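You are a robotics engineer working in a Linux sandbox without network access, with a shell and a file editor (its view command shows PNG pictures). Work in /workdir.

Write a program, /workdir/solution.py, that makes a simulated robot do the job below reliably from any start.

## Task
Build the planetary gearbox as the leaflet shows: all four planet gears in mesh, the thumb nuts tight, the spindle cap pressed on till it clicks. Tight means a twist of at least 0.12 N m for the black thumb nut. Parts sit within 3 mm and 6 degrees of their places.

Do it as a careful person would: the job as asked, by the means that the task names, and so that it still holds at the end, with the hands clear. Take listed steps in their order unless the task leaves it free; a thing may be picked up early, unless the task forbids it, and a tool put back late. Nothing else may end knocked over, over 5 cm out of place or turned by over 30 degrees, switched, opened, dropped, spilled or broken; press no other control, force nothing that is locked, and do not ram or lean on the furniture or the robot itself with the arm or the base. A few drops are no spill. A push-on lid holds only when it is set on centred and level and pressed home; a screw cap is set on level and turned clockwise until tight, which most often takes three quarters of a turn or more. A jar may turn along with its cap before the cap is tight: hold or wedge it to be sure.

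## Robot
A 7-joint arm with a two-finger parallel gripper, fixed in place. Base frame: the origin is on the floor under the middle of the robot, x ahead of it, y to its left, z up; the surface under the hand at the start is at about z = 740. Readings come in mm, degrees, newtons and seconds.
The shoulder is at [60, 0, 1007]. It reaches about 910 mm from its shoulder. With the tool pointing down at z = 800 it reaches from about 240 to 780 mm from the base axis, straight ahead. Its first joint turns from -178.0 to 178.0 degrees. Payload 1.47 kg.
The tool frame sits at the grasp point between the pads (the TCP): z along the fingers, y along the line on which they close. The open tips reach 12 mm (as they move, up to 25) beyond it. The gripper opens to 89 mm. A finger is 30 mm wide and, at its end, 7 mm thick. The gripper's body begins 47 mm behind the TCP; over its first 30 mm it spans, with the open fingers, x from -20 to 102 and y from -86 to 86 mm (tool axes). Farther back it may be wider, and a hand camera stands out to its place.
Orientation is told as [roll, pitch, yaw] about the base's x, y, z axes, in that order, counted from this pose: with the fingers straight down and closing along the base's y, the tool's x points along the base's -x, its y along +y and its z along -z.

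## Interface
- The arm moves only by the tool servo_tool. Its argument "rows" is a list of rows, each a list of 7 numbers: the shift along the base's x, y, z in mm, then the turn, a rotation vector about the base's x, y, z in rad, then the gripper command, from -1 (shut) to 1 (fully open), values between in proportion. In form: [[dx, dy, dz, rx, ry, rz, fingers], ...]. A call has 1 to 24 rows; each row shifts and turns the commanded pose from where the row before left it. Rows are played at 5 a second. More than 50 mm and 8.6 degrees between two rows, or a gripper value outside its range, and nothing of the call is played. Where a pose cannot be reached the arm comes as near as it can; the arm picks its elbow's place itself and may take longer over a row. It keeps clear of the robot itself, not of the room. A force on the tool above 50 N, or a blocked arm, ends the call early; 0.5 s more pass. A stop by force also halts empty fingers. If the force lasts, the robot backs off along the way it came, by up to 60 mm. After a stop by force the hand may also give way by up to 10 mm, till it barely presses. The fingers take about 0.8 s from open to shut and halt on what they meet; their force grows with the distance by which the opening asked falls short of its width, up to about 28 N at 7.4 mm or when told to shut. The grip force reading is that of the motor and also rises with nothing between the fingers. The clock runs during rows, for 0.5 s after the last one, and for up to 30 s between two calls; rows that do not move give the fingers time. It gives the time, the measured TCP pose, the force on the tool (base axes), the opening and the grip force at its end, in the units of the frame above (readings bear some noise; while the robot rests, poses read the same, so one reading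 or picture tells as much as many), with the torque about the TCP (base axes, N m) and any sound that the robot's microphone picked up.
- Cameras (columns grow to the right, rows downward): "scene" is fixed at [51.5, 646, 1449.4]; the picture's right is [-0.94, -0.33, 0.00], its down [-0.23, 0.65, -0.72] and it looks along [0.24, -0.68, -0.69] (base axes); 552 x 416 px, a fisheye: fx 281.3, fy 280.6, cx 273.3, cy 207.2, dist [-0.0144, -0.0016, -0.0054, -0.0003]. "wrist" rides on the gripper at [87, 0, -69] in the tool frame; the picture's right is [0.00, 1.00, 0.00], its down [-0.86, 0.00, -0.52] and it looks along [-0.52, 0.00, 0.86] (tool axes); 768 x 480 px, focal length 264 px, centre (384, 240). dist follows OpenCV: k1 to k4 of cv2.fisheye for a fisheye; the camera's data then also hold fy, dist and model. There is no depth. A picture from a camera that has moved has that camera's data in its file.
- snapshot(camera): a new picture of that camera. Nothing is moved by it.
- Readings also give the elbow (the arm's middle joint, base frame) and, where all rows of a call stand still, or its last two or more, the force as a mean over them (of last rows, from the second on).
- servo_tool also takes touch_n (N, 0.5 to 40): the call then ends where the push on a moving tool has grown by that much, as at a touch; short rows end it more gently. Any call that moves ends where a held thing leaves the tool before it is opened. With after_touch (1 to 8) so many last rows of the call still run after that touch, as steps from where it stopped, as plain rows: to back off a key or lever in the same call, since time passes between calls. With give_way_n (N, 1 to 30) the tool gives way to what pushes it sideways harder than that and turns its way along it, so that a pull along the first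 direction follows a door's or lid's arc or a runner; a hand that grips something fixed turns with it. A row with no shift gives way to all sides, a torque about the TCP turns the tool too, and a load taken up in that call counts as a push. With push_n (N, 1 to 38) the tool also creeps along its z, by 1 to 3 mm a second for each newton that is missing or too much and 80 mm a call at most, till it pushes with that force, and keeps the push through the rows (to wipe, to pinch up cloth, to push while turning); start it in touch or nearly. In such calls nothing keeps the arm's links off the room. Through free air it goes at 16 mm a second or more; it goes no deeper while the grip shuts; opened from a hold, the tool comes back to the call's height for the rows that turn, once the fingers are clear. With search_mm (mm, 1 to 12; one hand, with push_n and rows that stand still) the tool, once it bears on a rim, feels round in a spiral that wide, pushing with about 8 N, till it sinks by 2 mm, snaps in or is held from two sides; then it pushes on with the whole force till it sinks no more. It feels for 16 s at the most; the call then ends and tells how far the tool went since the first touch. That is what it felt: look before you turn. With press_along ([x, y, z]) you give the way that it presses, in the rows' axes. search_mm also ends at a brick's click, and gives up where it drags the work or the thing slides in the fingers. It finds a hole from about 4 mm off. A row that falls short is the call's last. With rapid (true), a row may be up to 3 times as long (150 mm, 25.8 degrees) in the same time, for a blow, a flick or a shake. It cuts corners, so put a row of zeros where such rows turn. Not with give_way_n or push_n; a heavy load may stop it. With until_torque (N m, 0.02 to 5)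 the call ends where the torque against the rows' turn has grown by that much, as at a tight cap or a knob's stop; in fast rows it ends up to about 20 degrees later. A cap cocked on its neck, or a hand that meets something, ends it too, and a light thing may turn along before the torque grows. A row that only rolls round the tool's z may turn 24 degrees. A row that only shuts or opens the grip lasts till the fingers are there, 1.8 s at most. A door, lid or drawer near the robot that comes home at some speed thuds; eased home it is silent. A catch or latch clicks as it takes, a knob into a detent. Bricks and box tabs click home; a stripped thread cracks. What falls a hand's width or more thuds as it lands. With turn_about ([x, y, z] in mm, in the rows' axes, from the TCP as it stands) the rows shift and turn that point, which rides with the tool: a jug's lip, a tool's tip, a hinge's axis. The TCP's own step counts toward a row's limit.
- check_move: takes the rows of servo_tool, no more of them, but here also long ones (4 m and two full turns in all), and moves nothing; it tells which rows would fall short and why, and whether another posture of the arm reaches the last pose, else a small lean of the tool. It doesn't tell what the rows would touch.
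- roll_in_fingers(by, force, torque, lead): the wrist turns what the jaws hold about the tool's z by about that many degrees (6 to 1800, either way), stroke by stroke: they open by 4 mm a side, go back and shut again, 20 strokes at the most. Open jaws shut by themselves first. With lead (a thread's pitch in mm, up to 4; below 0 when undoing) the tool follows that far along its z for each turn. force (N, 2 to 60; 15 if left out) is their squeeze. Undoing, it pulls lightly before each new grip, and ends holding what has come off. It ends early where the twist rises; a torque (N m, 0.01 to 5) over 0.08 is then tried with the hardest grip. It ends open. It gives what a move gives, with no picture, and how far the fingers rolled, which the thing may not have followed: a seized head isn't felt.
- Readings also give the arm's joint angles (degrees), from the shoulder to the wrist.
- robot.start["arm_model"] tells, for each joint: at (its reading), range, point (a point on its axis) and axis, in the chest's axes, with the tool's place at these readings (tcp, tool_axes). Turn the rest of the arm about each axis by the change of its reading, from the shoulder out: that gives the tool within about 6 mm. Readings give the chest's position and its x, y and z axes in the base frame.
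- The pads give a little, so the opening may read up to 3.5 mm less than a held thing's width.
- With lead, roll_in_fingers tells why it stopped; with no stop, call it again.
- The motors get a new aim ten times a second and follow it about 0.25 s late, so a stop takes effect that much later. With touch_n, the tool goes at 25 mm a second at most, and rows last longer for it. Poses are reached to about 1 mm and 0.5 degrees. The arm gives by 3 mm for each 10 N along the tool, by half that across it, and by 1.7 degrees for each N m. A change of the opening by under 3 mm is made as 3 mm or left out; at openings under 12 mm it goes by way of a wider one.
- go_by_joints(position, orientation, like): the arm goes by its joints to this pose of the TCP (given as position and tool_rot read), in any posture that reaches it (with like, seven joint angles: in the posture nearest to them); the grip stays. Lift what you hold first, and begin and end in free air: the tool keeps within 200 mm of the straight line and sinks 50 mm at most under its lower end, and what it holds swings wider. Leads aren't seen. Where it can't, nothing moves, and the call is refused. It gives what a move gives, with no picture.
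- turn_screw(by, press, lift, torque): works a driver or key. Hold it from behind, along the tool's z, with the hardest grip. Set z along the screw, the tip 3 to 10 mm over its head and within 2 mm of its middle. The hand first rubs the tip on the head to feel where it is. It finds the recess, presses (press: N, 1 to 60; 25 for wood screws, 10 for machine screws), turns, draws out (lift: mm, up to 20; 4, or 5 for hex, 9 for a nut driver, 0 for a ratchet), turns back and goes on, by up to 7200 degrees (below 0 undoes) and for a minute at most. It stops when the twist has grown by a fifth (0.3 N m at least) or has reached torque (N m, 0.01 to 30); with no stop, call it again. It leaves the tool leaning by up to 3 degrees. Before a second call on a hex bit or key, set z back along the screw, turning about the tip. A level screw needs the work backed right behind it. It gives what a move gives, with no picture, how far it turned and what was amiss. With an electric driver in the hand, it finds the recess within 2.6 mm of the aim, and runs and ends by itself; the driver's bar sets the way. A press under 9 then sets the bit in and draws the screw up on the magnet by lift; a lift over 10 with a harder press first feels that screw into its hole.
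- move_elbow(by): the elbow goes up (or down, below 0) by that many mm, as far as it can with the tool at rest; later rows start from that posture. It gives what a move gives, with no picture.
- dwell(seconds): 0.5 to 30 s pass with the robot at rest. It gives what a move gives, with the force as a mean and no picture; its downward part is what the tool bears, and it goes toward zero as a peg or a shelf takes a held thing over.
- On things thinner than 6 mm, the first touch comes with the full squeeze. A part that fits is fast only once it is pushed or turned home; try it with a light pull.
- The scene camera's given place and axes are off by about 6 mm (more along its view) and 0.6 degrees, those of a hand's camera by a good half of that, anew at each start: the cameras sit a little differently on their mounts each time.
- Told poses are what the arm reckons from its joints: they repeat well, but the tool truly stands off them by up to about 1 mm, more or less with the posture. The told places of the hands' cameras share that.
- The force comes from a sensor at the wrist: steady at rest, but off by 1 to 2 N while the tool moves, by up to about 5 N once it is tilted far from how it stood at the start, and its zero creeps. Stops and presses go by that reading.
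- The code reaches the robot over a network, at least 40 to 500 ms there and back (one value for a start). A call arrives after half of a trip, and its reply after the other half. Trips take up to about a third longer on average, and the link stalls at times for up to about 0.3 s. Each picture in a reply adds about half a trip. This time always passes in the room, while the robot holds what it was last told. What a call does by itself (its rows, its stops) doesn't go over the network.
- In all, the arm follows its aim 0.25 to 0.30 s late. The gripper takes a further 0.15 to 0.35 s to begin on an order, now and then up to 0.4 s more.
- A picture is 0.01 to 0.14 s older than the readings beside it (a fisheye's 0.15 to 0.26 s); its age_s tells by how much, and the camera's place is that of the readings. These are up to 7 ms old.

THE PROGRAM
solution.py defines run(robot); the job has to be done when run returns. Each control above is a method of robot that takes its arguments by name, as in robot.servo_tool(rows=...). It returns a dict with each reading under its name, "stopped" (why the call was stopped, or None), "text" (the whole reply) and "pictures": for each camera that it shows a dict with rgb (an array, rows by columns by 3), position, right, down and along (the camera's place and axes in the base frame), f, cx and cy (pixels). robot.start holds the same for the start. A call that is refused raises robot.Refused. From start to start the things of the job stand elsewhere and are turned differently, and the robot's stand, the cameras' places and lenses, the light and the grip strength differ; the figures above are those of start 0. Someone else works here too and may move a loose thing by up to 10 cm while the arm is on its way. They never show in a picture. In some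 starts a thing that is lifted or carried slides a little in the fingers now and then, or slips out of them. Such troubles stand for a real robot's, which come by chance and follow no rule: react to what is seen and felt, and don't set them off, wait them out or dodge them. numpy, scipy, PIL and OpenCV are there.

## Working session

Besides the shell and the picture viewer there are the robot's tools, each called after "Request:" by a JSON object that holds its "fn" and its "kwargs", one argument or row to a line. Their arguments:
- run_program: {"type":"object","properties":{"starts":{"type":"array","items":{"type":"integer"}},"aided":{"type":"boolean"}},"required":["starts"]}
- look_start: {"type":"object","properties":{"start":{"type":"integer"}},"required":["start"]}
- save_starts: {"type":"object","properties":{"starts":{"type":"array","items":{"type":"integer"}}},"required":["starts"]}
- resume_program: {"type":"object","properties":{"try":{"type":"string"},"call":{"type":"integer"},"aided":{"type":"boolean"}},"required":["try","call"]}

Start 0 reads:
time: 0.0
position: [463.2, 56.8, 1050.0]
tool_rot: [0.0, 0.1, 0.1]
ft_force: [0.0, 0.0, 0.0]
torque: [0.0, 0.0, 0.0]
grip_width: 88.8
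grip_force: 0.0
joint angles: [87.4, -37.4, -59.8, 115.8, -31.8, 86.0, -143.9]
elbow: [98.0, -159.1, 1255.9]
chest position: [0.0, -0.1, 1007.1]
chest axes: [[1.0, 0.0002, 0.0], [-0.0002, 1.0, 0.0], [0.0, 0.0, 1.0]]
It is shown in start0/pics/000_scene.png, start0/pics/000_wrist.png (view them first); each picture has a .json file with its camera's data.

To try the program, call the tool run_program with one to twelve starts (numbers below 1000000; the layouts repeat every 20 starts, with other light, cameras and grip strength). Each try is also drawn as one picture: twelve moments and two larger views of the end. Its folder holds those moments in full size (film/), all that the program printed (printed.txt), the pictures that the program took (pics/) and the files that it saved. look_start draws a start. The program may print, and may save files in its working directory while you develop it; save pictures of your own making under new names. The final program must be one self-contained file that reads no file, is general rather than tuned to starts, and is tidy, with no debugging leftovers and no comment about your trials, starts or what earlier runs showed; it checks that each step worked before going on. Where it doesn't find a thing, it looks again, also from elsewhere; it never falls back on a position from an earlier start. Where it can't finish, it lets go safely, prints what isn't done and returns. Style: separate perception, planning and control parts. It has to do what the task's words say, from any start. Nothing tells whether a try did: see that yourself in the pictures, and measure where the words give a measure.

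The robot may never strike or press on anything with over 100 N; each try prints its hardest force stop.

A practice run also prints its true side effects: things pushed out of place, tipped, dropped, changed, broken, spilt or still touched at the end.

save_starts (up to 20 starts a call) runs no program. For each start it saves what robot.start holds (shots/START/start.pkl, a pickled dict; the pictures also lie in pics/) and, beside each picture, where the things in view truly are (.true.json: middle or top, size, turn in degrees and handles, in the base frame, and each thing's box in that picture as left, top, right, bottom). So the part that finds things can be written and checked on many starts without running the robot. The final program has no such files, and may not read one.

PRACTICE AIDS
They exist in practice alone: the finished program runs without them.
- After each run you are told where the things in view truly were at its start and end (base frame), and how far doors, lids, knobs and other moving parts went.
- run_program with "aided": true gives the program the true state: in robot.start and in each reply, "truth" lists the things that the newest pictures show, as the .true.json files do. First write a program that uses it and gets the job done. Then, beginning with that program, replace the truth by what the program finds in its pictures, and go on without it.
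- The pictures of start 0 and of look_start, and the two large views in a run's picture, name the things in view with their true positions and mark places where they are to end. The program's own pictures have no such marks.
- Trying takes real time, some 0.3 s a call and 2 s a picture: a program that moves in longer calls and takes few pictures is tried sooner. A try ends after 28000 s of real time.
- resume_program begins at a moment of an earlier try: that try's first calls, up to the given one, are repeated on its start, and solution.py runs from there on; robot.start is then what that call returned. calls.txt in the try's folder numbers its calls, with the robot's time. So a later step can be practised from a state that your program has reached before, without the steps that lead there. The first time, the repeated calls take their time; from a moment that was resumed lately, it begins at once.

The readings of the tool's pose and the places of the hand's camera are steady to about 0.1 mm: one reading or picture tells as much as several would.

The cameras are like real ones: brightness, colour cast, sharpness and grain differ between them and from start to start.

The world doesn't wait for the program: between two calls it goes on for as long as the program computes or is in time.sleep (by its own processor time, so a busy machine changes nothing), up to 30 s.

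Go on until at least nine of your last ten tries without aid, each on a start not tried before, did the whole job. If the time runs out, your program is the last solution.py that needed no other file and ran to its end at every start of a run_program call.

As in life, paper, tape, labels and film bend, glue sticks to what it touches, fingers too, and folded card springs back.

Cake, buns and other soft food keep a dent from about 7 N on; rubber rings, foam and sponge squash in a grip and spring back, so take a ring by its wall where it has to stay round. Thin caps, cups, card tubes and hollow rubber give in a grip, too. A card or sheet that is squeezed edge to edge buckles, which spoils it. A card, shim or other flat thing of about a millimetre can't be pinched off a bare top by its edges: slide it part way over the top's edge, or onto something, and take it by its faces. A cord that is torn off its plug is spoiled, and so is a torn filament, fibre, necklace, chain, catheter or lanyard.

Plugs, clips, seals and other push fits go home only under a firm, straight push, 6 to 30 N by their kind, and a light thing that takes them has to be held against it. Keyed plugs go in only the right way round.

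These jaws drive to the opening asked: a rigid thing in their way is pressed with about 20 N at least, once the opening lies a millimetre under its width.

```bash
cd /workdir; ls -laR . | head -50; cat start0/pics/*.json; nproc; free -g; python3 -c "import cv2, scipy, numpy; print(cv2.__version__, scipy.__version__, numpy.__version__)"; python3 --version
```

```text
.:
total 16
drwxr-xr-x  4 agent agent 4096 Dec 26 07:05 .
drwxr-xr-x 22 root  root  4096 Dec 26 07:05 ..
drwxr-xr-x  2 agent agent 4096 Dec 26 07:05 pics
drwxr-xr-x  3 agent agent 4096 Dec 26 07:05 start0

./pics:
total 8
drwxr-xr-x 2 agent agent 4096 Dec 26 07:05 .
drwxr-xr-x 4 agent agent 4096 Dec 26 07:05 ..

./start0:
total 12
drwxr-xr-x 3 agent agent 4096 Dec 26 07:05 .
drwxr-xr-x 4 agent agent 4096 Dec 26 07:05 ..
drwxr-xr-x 2 agent agent 4096 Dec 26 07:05 pics

./start0/pics:
total 848
drwxr-xr-x 2 agent agent   4096 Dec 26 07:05 .
drwxr-xr-x 3 agent agent   4096 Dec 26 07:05 ..
-rw-r--r-- 1 agent agent    275 Jan  1  1970 000_scene.json
-rw-r--r-- 1 agent agent 383809 Jan  1  1970 000_scene.png
-rw-r--r-- 1 agent agent    193 Jan  1  1970 000_wrist.json
-rw-r--r-- 1 agent agent 464228 Jan  1  1970 000_wrist.png
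{"position": [51.5, 646.0, 1449.4], "right": [-0.9425, -0.3343, 0.0], "down": [-0.2304, 0.6496, -0.7245], "along": [0.2422, -0.6828, -0.6893], "f": 281.3, "cx": 273.3, "cy": 207.2, "fy": 280.6, "dist": [-0.0144, -0.0016, -0.0054, -0.0003], "model": "fisheye", "age_s": 0.168}{"position": [377.2, 57.4, 1119.5], "right": [-0.0009, 1.0, -0.0009], "down": [0.8565, 0.0012, 0.5161], "along": [0.5161, -0.0003, -0.8565], "f": 264.5, "cx": 384.0, "cy": 240.0, "age_s": 0.04}2
               total        used        free      shared  buff/cache   available
Mem:               3           0           3           0           0           3
Swap:              0           0           0
4.12.0 1.16.1 2.3.5
Python 3.13.15
```

View /workdir/start0/pics/000_scene.png

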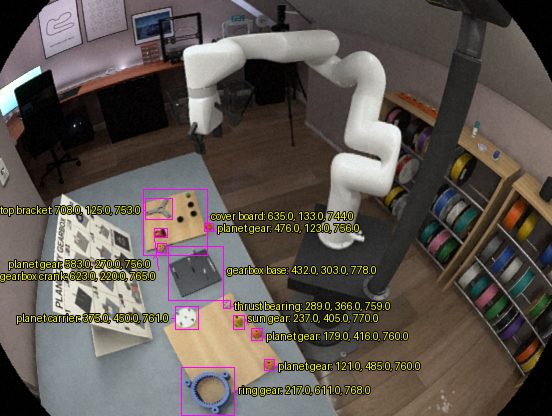

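View /workdir/start0/pics/000_wrist.png

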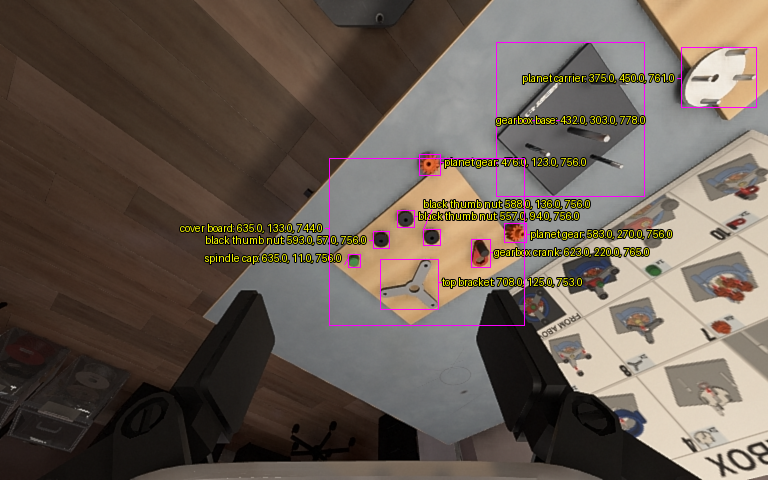

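Request:
{"fn": "save_starts", "kwargs": {
  "starts": [0,1,2,3,4,5,6,7,8,9,10,11,12,13,14,15,16,17,18,19]
}}

```text
shots/0: start.pkl, pics/000_scene.true.json, pics/000_wrist.true.json
shots/1: start.pkl, pics/000_scene.true.json, pics/000_wrist.true.json
shots/2: start.pkl, pics/000_scene.true.json, pics/000_wrist.true.json
shots/3: start.pkl, pics/000_scene.true.json, pics/000_wrist.true.json
shots/4: start.pkl, pics/000_scene.true.json, pics/000_wrist.true.json
shots/5: start.pkl, pics/000_scene.true.json, pics/000_wrist.true.json
shots/6: start.pkl, pics/000_scene.true.json, pics/000_wrist.true.json
shots/7: start.pkl, pics/000_scene.true.json, pics/000_wrist.true.json
shots/8: start.pkl, pics/000_scene.true.json, pics/000_wrist.true.json
shots/9: start.pkl, pics/000_scene.true.json, pics/000_wrist.true.json
shots/10: start.pkl, pics/000_scene.true.json, pics/000_wrist.true.json
shots/11: start.pkl, pics/000_scene.true.json, pics/000_wrist.true.json
shots/12: start.pkl, pics/000_scene.true.json, pics/000_wrist.true.json
shots/13: start.pkl, pics/000_scene.true.json, pics/000_wrist.true.json
shots/14: start.pkl, pics/000_scene.true.json, pics/000_wrist.true.json
shots/15: start.pkl, pics/000_scene.true.json, pics/000_wrist.true.json
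shots/16: start.pkl, pics/000_scene.true.json, pics/000_wrist.true.json
shots/17: start.pkl, pics/000_scene.true.json, pics/000_wrist.true.json
shots/18: start.pkl, pics/000_scene.true.json, pics/000_wrist.true.json
shots/19: start.pkl, pics/000_scene.true.json, pics/000_wrist.true.json
```

```bash
cd /workdir; ls -R shots/0; cat shots/0/pics/000_scene.true.json; echo; cat shots/0/pics/000_wrist.true.json; python3 -c "
import pickle
d=pickle.load(open('shots/0/start.pkl','rb'))
for k,v in d.items():
    if k=='pictures':
        for c,p in v.items(): print(c,{a:(b if a!='rgb' else b.shape) for a,b in p.items()})
    else: print(k,':',v)
"
```

```text
shots/0:
pics
start.pkl

shots/0/pics:
000_scene.json
000_scene.png
000_scene.true.json
000_wrist.json
000_wrist.png
000_wrist.true.json
{"time_s": 0.0, "things": [{"name": "gearbox base", "centre": [432.0, 303.0, 778.0], "size": [132.0, 132.0, 76.0], "yaw": -39.0, "tilt": 0, "foot_top_z": [740.0, 816.0], "box": [168, 246, 223, 300]}, {"name": "thrust bearing", "centre": [289.0, 366.0, 759.0], "size": [22.0, 22.0, 7.0], "yaw": -35.0, "tilt": 0, "foot_top_z": [756.0, 763.0], "box": [223, 300, 230, 308]}, {"name": "planet carrier", "centre": [375.0, 450.0, 761.0], "size": [60.0, 60.0, 24.0], "yaw": -88.0, "tilt": 0, "foot_top_z": [749.0, 773.0], "box": [175, 306, 198, 329]}, {"name": "ring gear", "centre": [217.0, 611.0, 768.0], "size": [111.0, 108.0, 39.0], "yaw": 40.0, "tilt": 0, "foot_top_z": [749.0, 788.0], "box": [181, 367, 234, 415]}, {"name": "sun gear", "centre": [237.0, 405.0, 770.0], "size": [28.0, 28.0, 42.0], "yaw": -35.0, "tilt": 0, "foot_top_z": [749.0, 791.0], "box": [233, 315, 244, 329]}, {"name": "planet gear", "centre": [121.0, 485.0, 760.0], "size": [28.0, 28.0, 23.0], "yaw": -35.0, "tilt": 0, "foot_top_z":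 [749.0, 772.0], "box": [264, 359, 274, 370]}, {"name": "planet gear", "centre": [179.0, 416.0, 760.0], "size": [28.0, 28.0, 23.0], "yaw": -92.0, "tilt": 0, "foot_top_z": [749.0, 772.0], "box": [251, 328, 262, 340]}, {"name": "planet gear", "centre": [476.0, 123.0, 756.0], "size": [28.0, 28.0, 23.0], "yaw": -62.0, "tilt": 23, "foot_top_z": [739.0, 773.0], "box": [204, 223, 213, 231]}, {"name": "planet gear", "centre": [583.0, 270.0, 756.0], "size": [28.0, 28.0, 23.0], "yaw": -78.0, "tilt": 26, "foot_top_z": [738.0, 775.0], "box": [157, 243, 166, 252]}, {"name": "top bracket", "centre": [708.0, 125.0, 753.0], "size": [112.0, 100.0, 8.0], "yaw": -47.0, "tilt": 0, "foot_top_z": [749.0, 756.0], "box": [145, 198, 172, 219]}, {"name": "gearbox crank", "centre": [623.0, 220.0, 765.0], "size": [51.0, 26.0, 32.0], "yaw": -168.0, "tilt": 0, "foot_top_z": [749.0, 781.0], "box": [154, 228, 167, 237]}, {"name": "black thumb nut", "centre": [557.0, 94.0, 756.0], "size": [25.0, 25.0, 14.0], "yaw": 94.0, "tilt": 0, "foot_top_z": [749.0, 763.0]}, {"name": "black thumb nut", "centre": [588.0, 136.0, 756.0], "size": [25.0, 25.0, 14.0], "yaw": 27.0, "tilt": 0, "foot_top_z": [749.0, 763.0]}, {"name": "black thumb nut", "centre": [593.0, 57.0, 756.0], "size": [25.0, 25.0, 14.0], "yaw": -47.0, "tilt": 0, "foot_top_z": [749.0, 763.0]}, {"name": "spindle cap", "centre": [635.0, 11.0, 756.0], "size": [18.0, 18.0, 15.0], "yaw": -47.0, "tilt": 0, "foot_top_z": [749.0, 764.0]}, {"name": "cover board", "centre": [635.0, 133.0, 744.0], "size": [250.0, 220.0, 9.0], "yaw": -47.0, "tilt": 0, "foot_top_z": [740.0, 749.0], "box": [143, 189, 207, 255]}]}
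{"time_s": 0.0, "things": [{"name": "gearbox base", "centre": [432.0, 303.0, 778.0], "size": [132.0, 132.0, 76.0], "yaw": -39.0, "tilt": 0, "foot_top_z": [740.0, 816.0], "box": [496, 42, 644, 196]}, {"name": "thrust bearing", "centre": [289.0, 366.0, 759.0], "size": [22.0, 22.0, 7.0], "yaw": -35.0, "tilt": 0, "foot_top_z": [756.0, 763.0]}, {"name": "planet carrier", "centre": [375.0, 450.0, 761.0], "size": [60.0, 60.0, 24.0], "yaw": -88.0, "tilt": 0, "foot_top_z": [749.0, 773.0], "box": [681, 47, 756, 107]}, {"name": "ring gear", "centre": [217.0, 611.0, 768.0], "size": [111.0, 108.0, 39.0], "yaw": 40.0, "tilt": 0, "foot_top_z": [749.0, 788.0]}, {"name": "sun gear", "centre": [237.0, 405.0, 770.0], "size": [28.0, 28.0, 42.0], "yaw": -35.0, "tilt": 0, "foot_top_z": [749.0, 791.0]}, {"name": "planet gear", "centre": [121.0, 485.0, 760.0], "size": [28.0, 28.0, 23.0], "yaw": -35.0, "tilt": 0, "foot_top_z": [749.0, 772.0]}, {"name": "planet gear", "centre": [179.0, 416.0, 760.0], "size": [28.0, 28.0, 23.0], "yaw": -92.0, "tilt": 0, "foot_top_z": [749.0, 772.0]}, {"name": "planet gear", "centre": [476.0, 123.0, 756.0], "size": [28.0, 28.0, 23.0], "yaw": -62.0, "tilt": 23, "foot_top_z": [739.0, 773.0], "box": [419, 154, 440, 175]}, {"name": "planet gear", "centre": [583.0, 270.0, 756.0], "size": [28.0, 28.0, 23.0], "yaw": -78.0, "tilt": 26, "foot_top_z": [738.0, 775.0], "box": [504, 223, 526, 242]}, {"name": "top bracket", "centre": [708.0, 125.0, 753.0], "size": [112.0, 100.0, 8.0], "yaw": -47.0, "tilt": 0, "foot_top_z": [749.0, 756.0], "box": [380, 259, 438, 309]}, {"name": "gearbox crank", "centre": [623.0, 220.0, 765.0], "size": [51.0, 26.0, 32.0], "yaw": -168.0, "tilt": 0, "foot_top_z": [749.0, 781.0], "box": [471, 239, 490, 267]}, {"name": "black thumb nut", "centre": [557.0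, 94.0, 756.0], "size": [25.0, 25.0, 14.0], "yaw": 94.0, "tilt": 0, "foot_top_z": [749.0, 763.0], "box": [397, 210, 414, 227]}, {"name": "black thumb nut", "centre": [588.0, 136.0, 756.0], "size": [25.0, 25.0, 14.0], "yaw": 27.0, "tilt": 0, "foot_top_z": [749.0, 763.0], "box": [423, 229, 440, 245]}, {"name": "black thumb nut", "centre": [593.0, 57.0, 756.0], "size": [25.0, 25.0, 14.0], "yaw": -47.0, "tilt": 0, "foot_top_z": [749.0, 763.0], "box": [373, 231, 389, 248]}, {"name": "spindle cap", "centre": [635.0, 11.0, 756.0], "size": [18.0, 18.0, 15.0], "yaw": -47.0, "tilt": 0, "foot_top_z": [749.0, 764.0], "box": [348, 254, 360, 267]}, {"name": "cover board", "centre": [635.0, 133.0, 744.0], "size": [250.0, 220.0, 9.0], "yaw": -47.0, "tilt": 0, "foot_top_z": [740.0, 749.0], "box": [329, 158, 524, 325]}]}stopped : None
text : time: 0.0
position: [463.2, 56.8, 1050.0]
tool_rot: [0.0, 0.1, 0.1]
ft_force: [0.0, 0.0, 0.0]
torque: [0.0, 0.0, 0.0]
grip_width: 88.8
grip_force: 0.0
joint angles: [87.4, -37.4, -59.8, 115.8, -31.8, 86.0, -143.9]
elbow: [98.0, -159.1, 1255.9]
chest position: [0.0, -0.1, 1007.1]
chest axes: [[1.0, 0.0002, 0.0], [-0.0002, 1.0, 0.0], [0.0, 0.0, 1.0]]
time : 0.0
position : [463.2, 56.8, 1050.0]
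tool_rot : [0.0, 0.1, 0.1]
ft_force : [0.0, 0.0, 0.0]
torque : [0.0, 0.0, 0.0]
grip_width : 88.8
grip_force : 0.0
joint angles : [87.4, -37.4, -59.8, 115.8, -31.8, 86.0, -143.9]
elbow : [98.0, -159.1, 1255.9]
chest position : [0.0, -0.1, 1007.1]
chest axes : [[1.0, 0.0002, 0.0], [-0.0002, 1.0, 0.0], [0.0, 0.0, 1.0]]
scene {'position': array([  51.5,  646. , 1449.4]), 'right': array([-0.9425, -0.3343,  0.    ]), 'down': array([-0.2304,  0.6496, -0.7245]), 'along': array([ 0.2422, -0.6828, -0.6893]), 'f': 281.3, 'cx': 273.3, 'cy': 207.2, 'fy': 280.6, 'dist': array([-0.0144, -0.0016, -0.0054, -0.0003]), 'model': 'fisheye', 'age_s': 0.168, 'rgb': (416, 552, 3)}
wrist {'position': array([ 377.2,   57.4, 1119.5]), 'right': array([-9.e-04,  1.e+00, -9.e-04]), 'down': array([0.8565, 0.0012, 0.5161]), 'along': array([ 5.161e-01, -3.000e-04, -8.565e-01]), 'f': 264.5, 'cx': 384.0, 'cy': 240.0, 'age_s': 0.04, 'rgb': (480, 768, 3)}
arm_model : {'at': [87.38, -37.42, -59.83, 115.83, -31.77, 86.01, -143.94], 'range': [[-175.0, 175.0], [-116.0, 118.0], [-175.0, 175.0], [-3.0, 181.0], [-175.0, 175.0], [-95.0, 178.0], [-175.0, 175.0]], 'point': [[60.0, 0.0, 0.0], [60.0, 0.0, 0.0], [51.9, -177.9, 232.7], [98.2, -159.0, 248.7], [402.0, 12.1, 290.1], [402.0, 12.1, 290.1], [463.3, 56.8, 193.0]], 'axis': [[0.0, 0.0, 1.0], [-0.999, 0.0457, 0.0], [-0.0278, -0.6071, 0.7942], [-0.4707, 0.7088, 0.5254], [0.8059, 0.5878, -0.0711], [-0.5893, 0.8079, 0.0003], [-0.0014, -0.0007, -1.0]], 'slides': [False, False, False, False, False, False, False], 'tcp': [463.1, 56.7, 43.2], 'tool_axes': [[-1.0, -0.0008, 0.0014], [-0.0008, 1.0, -0.0007], [-0.0014, -0.0007, -1.0]]}
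```

```bash
cd /workdir; mkdir -p tmp; python3 -c "
import pickle, json, numpy as np, cv2
for g in range(2):
  ims=[]
  for s in range(g*10,g*10+10):
    d=pickle.load(open(f'shots/{s}/start.pkl','rb'))
    im=d['pictures']['scene']['rgb'][:,:,::-1].copy()
    cv2.putText(im,str(s),(10,30),0,1,(0,255,255),2)
    ims.append(im)
  ims+= [ims[0]*0]*2
  cv2.imwrite(f'tmp/sc{g}.png',np.vstack([np.hstack(ims[i*3:i*3+3]) for i in range(4)]))
for s in range(20):
    d=pickle.load(open(f'shots/{s}/start.pkl','rb'))
    print('==',s,d['position'],d['tool_rot'],d['chest position'],d['pictures']['scene']['position'],d['pictures']['wrist']['f'], d['joint angles'])
    th={}
    for c in ('scene','wrist'):
        for t in json.load(open(f'shots/{s}/pics/000_{c}.true.json'))['things']:
            th[(t['name'],tuple(t['centre']))]=t
    print('; '.join(f\"{t['name']} {[int(x) for x in t['centre']]} y{t['yaw']:.0f}\"+(f\" t{t['tilt']}\" if t['tilt'] else '') for t in th.values()))
"
```

```text
== 0 [463.2, 56.8, 1050.0] [0.0, 0.1, 0.1] [0.0, -0.1, 1007.1] [  51.5  646.  1449.4] 264.5 [87.4, -37.4, -59.8, 115.8, -31.8, 86.0, -143.9]
gearbox base [432, 303, 778] y-39; thrust bearing [289, 366, 759] y-35; planet carrier [375, 450, 761] y-88; ring gear [217, 611, 768] y40; sun gear [237, 405, 770] y-35; planet gear [121, 485, 760] y-35; planet gear [179, 416, 760] y-92; planet gear [476, 123, 756] y-62 t23; planet gear [583, 270, 756] y-78 t26; top bracket [708, 125, 753] y-47; gearbox crank [623, 220, 765] y-168; black thumb nut [557, 94, 756] y94; black thumb nut [588, 136, 756] y27; black thumb nut [593, 57, 756] y-47; spindle cap [635, 11, 756] y-47; cover board [635, 133, 744] y-47
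== 1 [439.1, 65.9, 1036.7] [0.0, 0.0, 0.0] [-0.0, 0.1, 1007.1] [ 223.1  650.2 1288.5] 264.5 [85.4, -41.5, -56.0, 121.7, -33.5, 85.6, -139.6]
gearbox base [546, 335, 778] y-137; thrust bearing [390, 408, 759] y-41; planet carrier [457, 540, 761] y-23; ring gear [284, 643, 767] y77 t9; sun gear [304, 460, 770] y-110; planet gear [217, 531, 760] y35; planet gear [261, 489, 760] y142; planet gear [623, 133, 760] y142; planet gear [761, 11, 756] y-152 t27; top bracket [785, 177, 753] y-37; gearbox crank [689, 270, 765] y-37; black thumb nut [622, 255, 756] y-65; black thumb nut [577, 217, 750] y102 t46; black thumb nut [701, 71, 756] y-146; spindle cap [734, 52, 756] y-37; cover board [712, 171, 744] y-37
== 2 [412.6, 116.8, 1066.6] [0.0, 0.0, -0.1] [0.2, 0.0, 1007.1] [  52.2  649.5 1288.1] 264.5 [81.2, -34.7, -46.8, 120.0, -24.6, 85.8, -137.9]
gearbox base [345, 288, 778] y93; thrust bearing [201, 344, 759] y-45; planet carrier [247, 444, 761] y-55; ring gear [161, 599, 768] y110 t9; sun gear [157, 391, 770] y-45; planet gear [29, 499, 756] y-30 t28; planet gear [119, 428, 760] y102; planet gear [436, 138, 760] y-74; planet gear [465, 87, 760] y124; top bracket [619, 133, 753] y-42; gearbox crank [551, 200, 765] y-95; black thumb nut [483, 168, 756] y31; black thumb nut [525, 103, 756] y51; black thumb nut [511, 55, 756] y-42; spindle cap [579, 17, 756] y178; cover board [546, 134, 744] y-42
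== 3 [391.2, 16.5, 1083.2] [0.1, 0.1, -0.1] [0.1, 0.1, 1006.9] [ 219.6  645.6 1449.6] 264.5 [73.3, -48.6, -44.2, 122.1, -31.6, 95.9, -143.1]
gearbox base [461, 386, 778] y-52; thrust bearing [272, 435, 759] y-45; planet carrier [350, 476, 761] y168; ring gear [206, 687, 768] y57; sun gear [204, 523, 770] y82; planet gear [117, 551, 760] y67; planet gear [155, 496, 757] y-118 t30; planet gear [441, 212, 757] y-137 t32; planet gear [666, 63, 756] y85 t26; top bracket [688, 201, 753] y-45; gearbox crank [615, 331, 765] y-77; black thumb nut [532, 308, 751] y-139 t54; black thumb nut [570, 219, 756] y-45; black thumb nut [577, 127, 756] y-45; spindle cap [612, 157, 756] y152; cover board [615, 205, 744] y-45
== 4 [259.4, 393.4, 1026.6] [0.0, 0.0, 0.0] [0.0, -0.0, 1006.9] [ 224.7 -498.7 1450.3] 264.5 [62.6, -7.2, 0.4, 115.0, 0.1, 72.2, -116.9]
gearbox base [483, 216, 778] y-63; thrust bearing [333, 279, 759] y-47; planet carrier [398, 327, 761] y57; ring gear [294, 512, 768] y135; sun gear [262, 322, 770] y-29; planet gear [175, 450, 756] y-57 t25; planet gear [245, 372, 760] y-47; planet gear [744, -32, 760] y-55; planet gear [554, 115, 760] y-67; top bracket [746, 72, 753] y-41; gearbox crank [674, 167, 765] y-77; black thumb nut [600, 166, 756] y-103; black thumb nut [626, 81, 756] y-41; black thumb nut [640, -10, 756] y-41; spindle cap [687, -50, 756] y-41; gear board [325, 403, 750] y-47
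== 5 [70.9, 439.7, 1011.0] [0.0, 0.0, 0.0] [0.1, 0.1, 1007.0] [ 397.6  647.1 1289. ] 264.5 [88.4, -7.1, 0.1, 117.5, 0.0, 69.6, -91.5]
gearbox base [403, 269, 778] y-15; thrust bearing [221, 314, 759] y-40; planet carrier [286, 367, 761] y157; ring gear [140, 526, 768] y-74; sun gear [172, 357, 770] y-40; planet gear [75, 436, 760] y-40; planet gear [123, 396, 760] y-40; planet gear [579, 64, 760] y-66; planet gear [642, 29, 760] y-103; top bracket [667, 108, 753] y-34; gearbox crank [591, 167, 765] y-75; black thumb nut [459, 61, 756] y12; black thumb nut [515, 26, 756] y-52; black thumb nut [571, 15, 756] y-34; spindle cap [623, -20, 756] y-34; gear board [199, 436, 750] y-40
== 6 [241.9, 383.7, 995.8] [0.0, 0.0, 0.0] [-0.0, 0.1, 1006.8] [ 218.5  645.2 1290.6] 264.5 [63.9, -9.6, 0.6, 122.6, 0.1, 67.0, -115.5]
gearbox base [504, 303, 778] y-79; thrust bearing [338, 359, 759] y-41; planet carrier [434, 459, 761] y-157; ring gear [320, 570, 768] y-53; sun gear [291, 404, 770] y-41; planet gear [195, 484, 760] y-41; planet gear [235, 433, 760] y130; planet gear [564, 87, 751] y104; planet gear [631, 115, 760] y140; top bracket [768, 137, 753] y-43; gearbox crank [700, 255, 765] y-133; black thumb nut [587, 160, 756] y-85; black thumb nut [718, 74, 756] y37; black thumb nut [660, 60, 756] y-43; spindle cap [705, 18, 756] y-43; gear board [319, 482, 750] y-41
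== 7 [472.6, -114.2, 1053.2] [0.0, -0.1, -0.1] [-0.1, 0.0, 1007.0] [ 398.3  646.  1289.5] 264.5 [-48.3, -11.7, 29.7, 113.5, 5.9, 76.7, 159.6]
gearbox base [406, -99, 778] y84; thrust bearing [342, 50, 759] y-86; planet carrier [483, 24, 760] y76 t15; ring gear [519, 262, 766] y-162 t6; sun gear [320, 104, 770] y-67; planet gear [347, 280, 757] y82 t32; planet gear [313, 159, 760] y-116; planet gear [298, -224, 752] y96 t125; planet gear [355, -276, 760] y151; top bracket [489, -381, 753] y-90; gearbox crank [485, -257, 765] y121; black thumb nut [414, -209, 756] y-127; black thumb nut [323, -420, 751] y-41 t50; black thumb nut [362, -365, 756] y85; spindle cap [391, -422, 756] y-27; gearbox leaflet [710, -83, 873] y-87
== 8 [400.8, -74.0, 1032.1] [-0.1, 0.0, -0.1] [-0.0, 0.1, 1006.8] [ 398.3  494.6 1292. ] 264.5 [68.6, -57.2, -52.5, 126.9, -42.1, 94.9, -150.9]
gearbox base [441, -41, 778] y85; thrust bearing [328, 111, 759] y-94; planet carrier [464, 171, 761] y76; ring gear [444, 319, 768] y-21; sun gear [335, 176, 770] y-94; planet gear [343, 300, 760] y-94; planet gear [338, 239, 760] y-94; planet gear [386, -155, 757] y167 t30; planet gear [336, -176, 760] y-86; top bracket [478, -345, 753] y-90; gearbox crank [513, -230, 765] y46; black thumb nut [436, -166, 756] y-128; black thumb nut [307, -223, 752] y90 t90; black thumb nut [388, -342, 756] y163; spindle cap [348, -380, 756] y-90; cover board [430, -290, 744] y-90
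== 9 [316.7, -346.8, 1028.3] [0.0, 0.0, 0.0] [0.0, -0.1, 1006.9] [ 397.9 -647.8 1288.5] 264.5 [-52.3, -9.1, -1.1, 116.7, -0.2, 72.4, 126.6]
gearbox base [324, -365, 778] y-54; thrust bearing [323, -164, 759] y-139; planet carrier [388, -193, 761] y-145; ring gear [549, -148, 768] y-58; sun gear [374, -123, 770] y-139; planet gear [500, -18, 757] y-108 t29; planet gear [406, -41, 757] y-155 t32; planet gear [197, -466, 760] y-46; planet gear [76, -435, 760] y-136; top bracket [100, -593, 753] y-136; gearbox crank [175, -528, 765] y33; black thumb nut [117, -409, 756] y42; black thumb nut [-3, -576, 756] y-114; black thumb nut [29, -479, 756] y-136; spindle cap [-15, -522, 756] y-136; gearbox leaflet [514, -503, 873] y-122
== 10 [460.0, -45.6, 1041.4] [-0.1, 0.1, 0.1] [0.0, -0.1, 1007.0] [  52.8  646.8 1449.5] 264.5 [-93.3, -47.8, 60.9, 116.8, 40.2, 91.1, 137.8]
gearbox base [549, 305, 778] y-38; planet carrier [448, 448, 760] y-65 t17; ring gear [293, 629, 768] y102; sun gear [331, 306, 761] y80; planet gear [193, 504, 760] y-4; planet gear [213, 557, 760] y58; planet gear [612, 134, 760] y-175; planet gear [558, 62, 752] y-52 t125; top bracket [759, 130, 753] y-45; gearbox crank [652, 200, 765] y-111; black thumb nut [580, 189, 756] y-147; black thumb nut [709, -33, 749] y-156 t14; black thumb nut [648, 57, 756] y-45; spindle cap [719, 35, 756] y-49; cover board [686, 134, 744] y-45
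== 11 [455.3, 133.2, 1016.6] [0.0, 0.0, 0.0] [0.2, 0.0, 1007.1] [ 222.8 -498.3 1288.1] 264.5 [95.5, -32.0, -63.0, 119.5, -28.8, 78.0, -136.9]
gearbox base [509, 338, 778] y137; thrust bearing [326, 356, 759] y-50; planet carrier [364, 438, 761] y134; ring gear [323, 550, 768] y-50; sun gear [285, 407, 770] y-50; planet gear [190, 541, 757] y55 t32; planet gear [240, 432, 760] y92; planet gear [546, 182, 757] y29 t31; planet gear [588, 69, 756] y92 t28; top bracket [764, 132, 753] y-45; gearbox crank [683, 237, 765] y-45; black thumb nut [630, 29, 749] y25 t15; black thumb nut [646, 151, 756] y-45; black thumb nut [741, 30, 756] y156; spindle cap [702, 59, 756] y-153; cover board [691, 137, 744] y-45
== 12 [355.9, 114.9, 1101.9] [0.0, 0.0, 0.0] [0.1, -0.1, 1007.1] [ 400.5  494.4 1292.2] 264.5 [69.5, -38.8, -31.9, 122.1, -19.4, 92.1, -137.1]
gearbox base [456, 15, 778] y-116; thrust bearing [358, 167, 759] y-87; planet carrier [493, 168, 761] y23; ring gear [443, 341, 768] y-78; sun gear [344, 382, 770] y-87; planet gear [546, 360, 757] y92 t32; planet gear [337, 225, 760] y-64; planet gear [340, -131, 760] y-87; planet gear [358, -206, 760] y171; top bracket [479, -276, 753] y-87; gearbox crank [475, -158, 765] y92; black thumb nut [307, -192, 751] y-55 t48; black thumb nut [403, -183, 756] y-87; black thumb nut [347, -256, 756] y-87; spindle cap [391, -301, 756] y-141; gear board [433, 266, 750] y-87
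== 13 [133.3, 394.5, 1030.6] [0.0, 0.0, 0.1] [0.0, 0.1, 1007.0] [ 399.1  646.3 1289.1] 264.5 [78.7, -15.0, 0.6, 122.0, 0.1, 73.0, -100.8]
gearbox base [503, 229, 778] y-34; thrust bearing [291, 252, 759] y-47; planet carrier [362, 289, 761] y178; ring gear [304, 534, 766] y-21 t7; sun gear [248, 301, 770] y-47; planet gear [115, 401, 757] y88 t33; planet gear [203, 346, 760] y-47; planet gear [561, -21, 760] y-131; planet gear [725, -124, 756] y87 t25; top bracket [735, 12, 753] y-41; gearbox crank [631, 40, 765] y-142; black thumb nut [556, 65, 756] y-123; black thumb nut [588, 156, 747] y-12; black thumb nut [669, -58, 756] y17; spindle cap [676, -110, 756] y-41; gear board [284, 376, 750] y-47
== 14 [146.4, 360.0, 1006.8] [0.0, 0.0, 0.0] [0.1, -0.1, 1006.9] [ 397.1  496.  1290.2] 264.5 [73.9, -20.6, 2.2, 130.9, 0.8, 69.7, -104.3]
gearbox base [400, 273, 778] y-35; thrust bearing [209, 329, 759] y-48; planet carrier [279, 370, 761] y7; ring gear [227, 574, 768] y-44; sun gear [134, 390, 770] y-73; planet gear [115, 510, 760] y2; planet gear [99, 423, 760] y59; planet gear [432, 76, 756] y-110 t27; planet gear [488, 43, 760] y179; top bracket [653, 95, 753] y-45; gearbox crank [571, 200, 765] y-45; black thumb nut [501, 209, 749] y142 t15; black thumb nut [523, 84, 756] y-21; black thumb nut [599, 23, 756] y101; spindle cap [585, -23, 756] y-45; gear board [205, 453, 750] y-48
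== 15 [438.1, 304.9, 1033.4] [0.0, 0.0, 0.0] [-0.0, -0.2, 1006.8] [  49.9  645.7 1289.6] 264.5 [36.6, 1.3, 2.3, 104.4, 0.0, 74.3, -141.1]
gearbox base [369, 257, 778] y-2; thrust bearing [235, 336, 759] y-44; planet carrier [279, 446, 761] y166; ring gear [123, 547, 768] y53; sun gear [71, 378, 752] y-24 t103; planet gear [176, 333, 756] y136 t23; planet gear [232, 508, 760] y-112; planet gear [434, 74, 756] y62 t27; planet gear [568, -61, 756] y-132 t25; top bracket [653, 94, 753] y-45; gearbox crank [585, 201, 765] y141; black thumb nut [650, -18, 751] y40 t55; black thumb nut [535, 113, 756] y-45; black thumb nut [542, 42, 756] y-27; spindle cap [585, -23, 756] y-45; gearbox leaflet [623, 408, 873] y-44
== 16 [369.6, 128.3, 1035.7] [0.0, 0.0, 0.0] [0.2, 0.1, 1007.2] [ 223.7 -495.5 1292.5] 264.5 [65.5, -35.0, -33.1, 131.4, -18.6, 79.5, -139.1]
gearbox base [523, 373, 778] y130; thrust bearing [311, 395, 759] y-46; planet carrier [368, 481, 761] y147; ring gear [321, 677, 765] y-42 t7; sun gear [268, 443, 770] y-46; planet gear [132, 548, 751] y114; planet gear [264, 595, 760] y20; planet gear [533, 136, 760] y62; planet gear [634, 139, 760] y155; top bracket [724, 165, 753] y-45; gearbox crank [651, 225, 765] y62; black thumb nut [655, 34, 756] y-18; black thumb nut [607, 297, 756] y4; black thumb nut [612, 92, 756] y-45; spindle cap [692, 80, 756] y61; cover board [651, 170, 744] y-45
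== 17 [322.5, 282.6, 1024.7] [0.0, 0.0, 0.1] [-0.0, -0.1, 1007.0] [ 217.   645.1 1449.6] 264.5 [45.5, -17.9, 1.4, 125.6, 0.5, 72.3, -133.4]
gearbox base [398, 252, 778] y-43; thrust bearing [237, 329, 759] y-45; planet carrier [361, 385, 758] y-46 t11; ring gear [241, 587, 768] y-8; sun gear [192, 376, 770] y-45; planet gear [57, 474, 757] y90 t29; planet gear [146, 419, 760] y-45; planet gear [516, 218, 757] y-130 t30; planet gear [465, 106, 760] y110; top bracket [660, 95, 753] y-42; gearbox crank [609, 203, 765] y-151; black thumb nut [502, 150, 756] y-42; black thumb nut [568, 69, 756] y104; black thumb nut [541, 20, 756] y34; spindle cap [617, 1, 756] y108; gear board [226, 453, 750] y-45
== 18 [460.3, -48.0, 1023.0] [0.0, 0.0, 0.1] [0.0, 0.2, 1007.2] [  50.1  645.  1450.5] 264.5 [-94.9, -50.7, 62.2, 119.2, 43.2, 90.3, 135.6]
gearbox base [493, 295, 778] y-5; thrust bearing [303, 327, 759] y-47; planet carrier [337, 467, 761] y-65; ring gear [263, 571, 768] y101; sun gear [273, 369, 770] y36; planet gear [126, 476, 757] y98 t29; planet gear [215, 420, 760] y-47; planet gear [514, 111, 760] y161; planet gear [549, 46, 760] y77; top bracket [724, 95, 753] y-45; gearbox crank [654, 207, 765] y118; black thumb nut [588, 178, 756] y23; black thumb nut [584, 85, 756] y97; black thumb nut [612, 21, 756] y-45; spindle cap [665, 11, 756] y-45; cover board [651, 99, 744] y-45
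== 19 [441.0, 301.1, 998.1] [0.0, 0.0, 0.0] [-0.0, -0.1, 1006.9] [ 397.1 -498.5 1448.6] 264.5 [32.7, 2.0, 5.7, 109.5, -0.3, 68.6, -141.5]
gearbox base [575, 328, 778] y-153; thrust bearing [368, 342, 759] y-47; planet carrier [373, 451, 761] y60; ring gear [326, 596, 768] y-65; sun gear [322, 361, 770] y-24; planet gear [239, 481, 760] y-47; planet gear [245, 401, 753] y126 t90; planet gear [579, 103, 760] y35; planet gear [636, 87, 760] y82; top bracket [794, 95, 753] y-45; gearbox crank [757, 200, 765] y173; black thumb nut [794, -18, 750] y30 t46; black thumb nut [757, 24, 756] y142; black thumb nut [701, 38, 756] y-29; spindle cap [718, -3, 756] y-77; gear board [362, 466, 750] y-47
```

View /workdir/tmp/sc0.png

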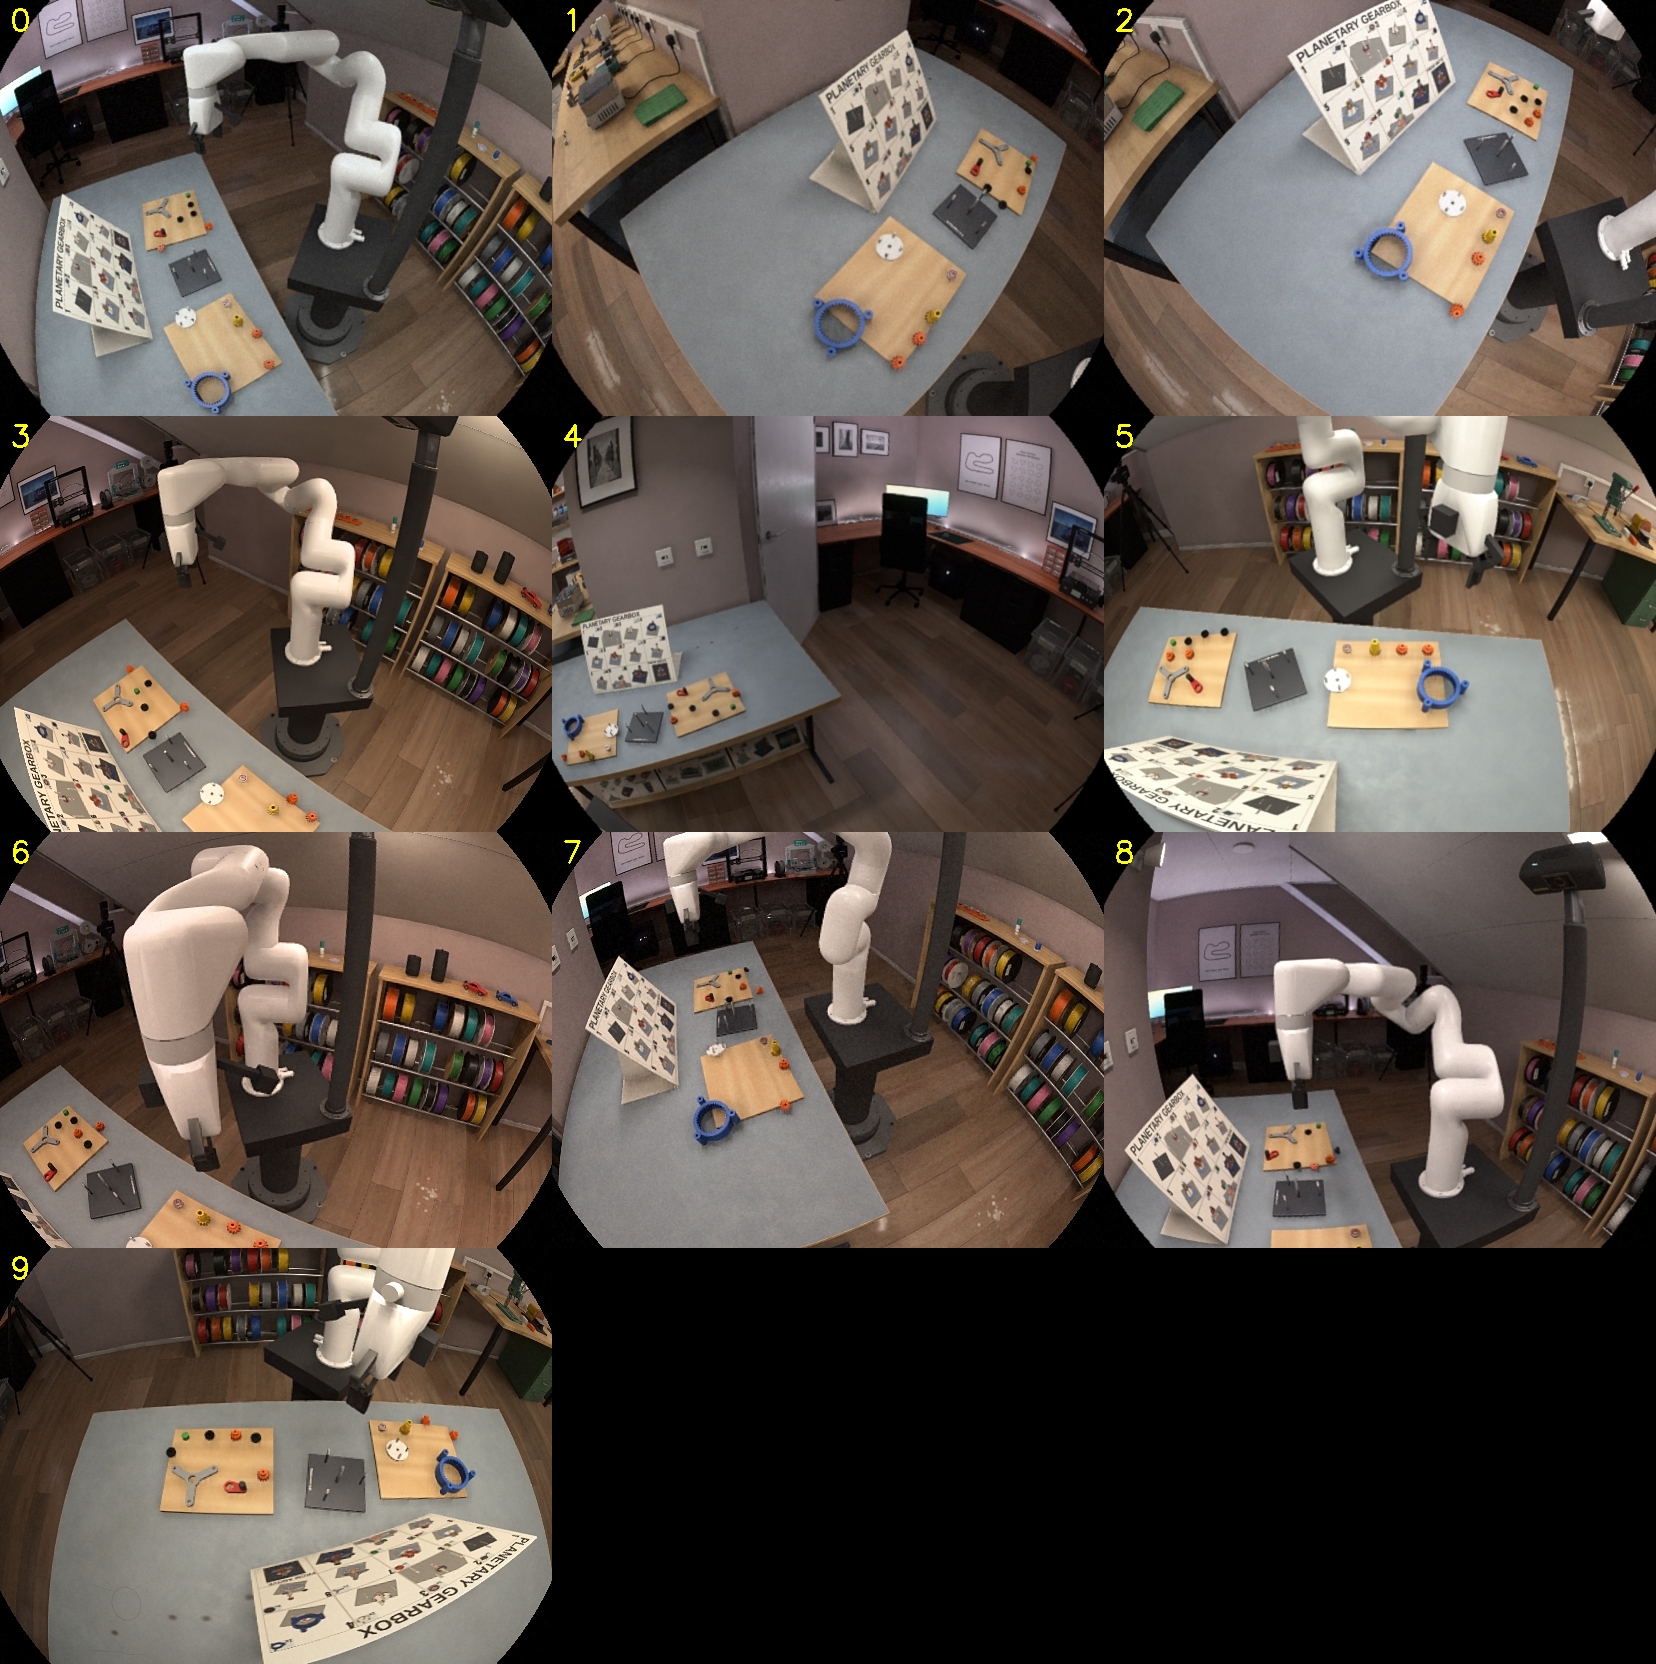

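```bash
cd /workdir; cat > solution.py <<'EOF'
import numpy as np, pickle
from scipy.spatial.transform import Rotation as Rot
R0=np.diag([-1.,1,-1])
def pose(r):
    return np.array(r['position'],float), Rot.from_euler('xyz',r['tool_rot'],degrees=True).as_matrix()@R0
class A:
    def __init__(s,robot):
        s.r=robot; s.last=robot.start; s.g=1
    def go(s,p,R,g=None,**kw):
        if g is not None: s.g=g
        p0,Ra=pose(s.last)
        d=np.array(p)-p0; w=Rot.from_matrix(R@Ra.T).as_rotvec()
        n=int(max(1,np.ceil(np.linalg.norm(d)/40),np.ceil(np.degrees(np.linalg.norm(w))/8)))
        rows=[list(d/n)+list(w/n)+[s.g]]*n
        while rows:
            s.last=s.r.servo_tool(rows=rows[:24],**kw); rows=rows[24:]
        print(s.last['text']); print(list(s.last['pictures']))
def Rt(yaw,pitch=0):
    return Rot.from_euler('z',yaw,degrees=True).as_matrix()@Rot.from_euler('y',pitch,degrees=True).as_matrix()@R0
def run(robot):
    a=A(robot)
    print([k for k in robot.start], [m for m in dir(robot) if not m.startswith('_')])
    # start 15: leaflet at 623,408,873 yaw -44
    c=np.array([623,408,873.]); u=np.array([np.cos(np.radians(46)),np.sin(np.radians(46)),0]); v=np.array([-u[1],u[0],0])
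    a.go(c-u*200+[0,0,130],Rt(46,-25))
    r=robot.snapshot(camera='wrist'); print(r['text'])
    for lat,dz in [(90,100),(-90,100),(-90,10),(90,10)]:
        a.go(c-u*(130 if dz>50 else 160)+v*lat+[0,0,dz],Rt(46,-25))
        r=robot.snapshot(camera='wrist')
EOF
```

```text
(no output)
```

Request:
{"fn": "run_program", "kwargs": {
  "starts": [15],
  "aided": true
}}

```text
start 15: the program ran to its end; ended at 9 s after 10 calls; force stops 0; side effects: none; picture: runs/002_start15/film.png
truly, at the start (base frame, mm): gearbox base middle [369.0, 257.0, 778.0], turned -2.0 degrees; thrust bearing middle [235.0, 336.0, 759.0], turned -44.0 degrees; planet carrier middle [279.0, 446.0, 761.0], turned 166.0 degrees; ring gear middle [123.0, 547.0, 768.0], turned 53.0 degrees; sun gear middle [71.0, 378.0, 752.0], turned -24.0 degrees; planet gear middle [176.0, 333.0, 756.0], turned 136.0 degrees; planet gear middle [232.0, 508.0, 760.0], turned -112.0 degrees; planet gear middle [434.0, 74.0, 756.0], turned 62.0 degrees; planet gear middle [568.0, -61.0, 756.0], turned -132.0 degrees; top bracket middle [653.0, 94.0, 753.0], turned -45.0 degrees; gearbox crank middle [585.0, 201.0, 765.0], turned 141.0 degrees; black thumb nut middle [650.0, -18.0, 751.0], turned 40.0 degrees; black thumb nut middle [535.0, 113.0, 756.0], turned -45.0 degrees; black thumb nut middle [542.0, 42.0, 756.0], turned -27.0 degrees; spindle cap middle [585.0, -23.0, 756.0], turned -45.0 degrees; gearbox leaflet middle [623.0, 408.0, 873.0], turned -44.0 degrees
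truly, at the end (base frame, mm): gearbox base middle [369.0, 257.0, 778.0], turned -2.0 degrees; thrust bearing middle [235.0, 336.0, 759.0], turned -44.0 degrees; planet carrier middle [279.0, 446.0, 761.0], turned 166.0 degrees; ring gear middle [123.0, 547.0, 768.0], turned 53.0 degrees; sun gear middle [71.0, 378.0, 752.0], turned -24.0 degrees; planet gear middle [176.0, 333.0, 756.0], turned 136.0 degrees; planet gear middle [232.0, 508.0, 760.0], turned -112.0 degrees; planet gear middle [434.0, 74.0, 756.0], turned 62.0 degrees; planet gear middle [568.0, -61.0, 756.0], turned -132.0 degrees; gearbox crank middle [585.0, 201.0, 765.0], turned 141.0 degrees; black thumb nut middle [542.0, 42.0, 756.0], turned -27.0 degrees; gearbox leaflet middle [623.0, 408.0, 873.0], turned -44.0 degrees; gear board middle [223.0, 460.0, 750.0], turned -44.0 degrees; cover board middle [580.0, 99.0, 744.0], turned -45.0 degrees
['stopped', 'text', 'time', 'position', 'tool_rot', 'ft_force', 'torque', 'grip_width', 'grip_force', 'joint angles', 'elbow', 'chest position', 'chest axes', 'truth', 'pictures', 'arm_model'] ['Refused', 'start']
time: 2.3
position: [484.1, 264.3, 1002.6]
tool_rot: [-0.2, -25.0, 46.1]
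ft_force: [0.0, 0.1, 0.1]
torque: [-0.01, 0.02, -0.01]
grip_width: 88.8
grip_force: 0.0
joint angles: [98.4, -26.0, -63.4, 130.5, -28.4, 39.3, -175.0]
elbow: [121.9, -99.2, 1281.0]
joints allow a turn about the tool's z of: [360.0, -20.0]
chest position: [-0.0, -0.3, 1006.8]
chest axes: [[1.0, 0.0, 0.0], [0.0, 1.0, 0.0], [0.0, 0.0, 1.0]]
[]
taken
time: 3.6
position: [468.0, 377.0, 974.0]
tool_rot: [-0.2, -24.8, 45.9]
ft_force: [0.4, 0.5, 0.4]
torque: [-0.1, 0.07, 0.0]
grip_width: 88.8
grip_force: 0.0
joint angles: [138.5, -20.9, -91.7, 122.0, -34.5, 36.0, -159.3]
elbow: [174.0, -31.1, 1280.1]
joints allow a turn about the tool's z of: [360.0, -30.0]
chest position: [-0.0, -0.2, 1006.8]
chest axes: [[1.0, 0.0, 0.0], [0.0, 1.0, 0.0], [0.0, 0.0, 1.0]]
[]
time: 5.3
position: [597.3, 252.3, 972.3]
tool_rot: [0.6, -25.1, 45.9]
ft_force: [-0.3, 0.4, 0.1]
torque: [-0.06, -0.03, -0.02]
grip_width: 88.8
grip_force: 0.0
joint angles: [131.1, -44.9, -93.6, 110.3, -50.9, 48.4, -170.9]
elbow: [236.9, -123.0, 1211.9]
joints allow a turn about the tool's z of: [360.0, -10.0]
chest position: [-0.0, -0.2, 1006.8]
chest axes: [[1.0, -0.0001, 0.0], [0.0001, 1.0, -0.0001], [0.0, 0.0001, 1.0]]
[]
time: 6.6
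position: [576.5, 230.5, 883.1]
tool_rot: [-0.1, -25.2, 46.1]
ft_force: [0.0, 0.2, 0.3]
torque: [-0.03, 0.0, -0.01]
grip_width: 88.8
grip_force: 0.1
joint angles: [129.3, -46.5, -102.0, 121.0, -61.2, 36.4, -165.4]
elbow: [239.1, -137.9, 1201.0]
joints allow a turn about the tool's z of: [360.0, -10.0]
chest position: [-0.0, -0.2, 1006.8]
chest axes: [[1.0, 0.0, 0.0], [0.0, 1.0, 0.0], [0.0, 0.0, 1.0]]
[]
time: 9.0
position: [448.7, 354.6, 883.6]
tool_rot: [-0.4, -24.9, 46.2]
ft_force: [0.0, 0.1, 0.2]
torque: [-0.02, 0.0, -0.01]
grip_width: 88.8
grip_force: 0.0
joint angles: [141.8, -33.8, -98.9, 130.5, -64.0, 31.8, -139.5]
elbow: [225.0, -64.0, 1246.0]
joints allow a turn about the tool's z of: [350.0, -40.0]
chest position: [-0.0, -0.2, 1006.8]
chest axes: [[1.0, 0.0, 0.0], [0.0, 1.0, 0.0], [0.0, 0.0, 1.0]]
[]
```

```bash
cd /workdir; ls runs/002_start15 runs/002_start15/pics; cat runs/002_start15/calls.txt; python3 -c "
import cv2,glob,numpy as np
fs=sorted(glob.glob('runs/002_start15/pics/*wrist.png'))
print(fs)
ims=[cv2.imread(f) for f in fs][-4:]
cv2.imwrite('tmp/a.png',np.vstack([np.hstack(ims[:2]),np.hstack(ims[2:])]))
"
```

```text
runs/002_start15:
calls.txt
film
film.png
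pics
printed.txt
solution.py

runs/002_start15/pics:
000_scene.json
000_scene.png
000_wrist.json
000_wrist.png
002_wrist.json
002_wrist.png
004_wrist.json
004_wrist.png
007_wrist.json
007_wrist.png
009_wrist.json
009_wrist.png
011_wrist.json
011_wrist.png
1 2.3 s servo_tool
2 2.4 s snapshot
3 3.6 s servo_tool
4 3.7 s snapshot
5 5.3 s servo_tool
6 5.3 s snapshot
7 6.6 s servo_tool
8 6.7 s snapshot
9 9.0 s servo_tool
10 9.1 s snapshot
['runs/002_start15/pics/000_wrist.png', 'runs/002_start15/pics/002_wrist.png', 'runs/002_start15/pics/004_wrist.png', 'runs/002_start15/pics/007_wrist.png', 'runs/002_start15/pics/009_wrist.png', 'runs/002_start15/pics/011_wrist.png']
```

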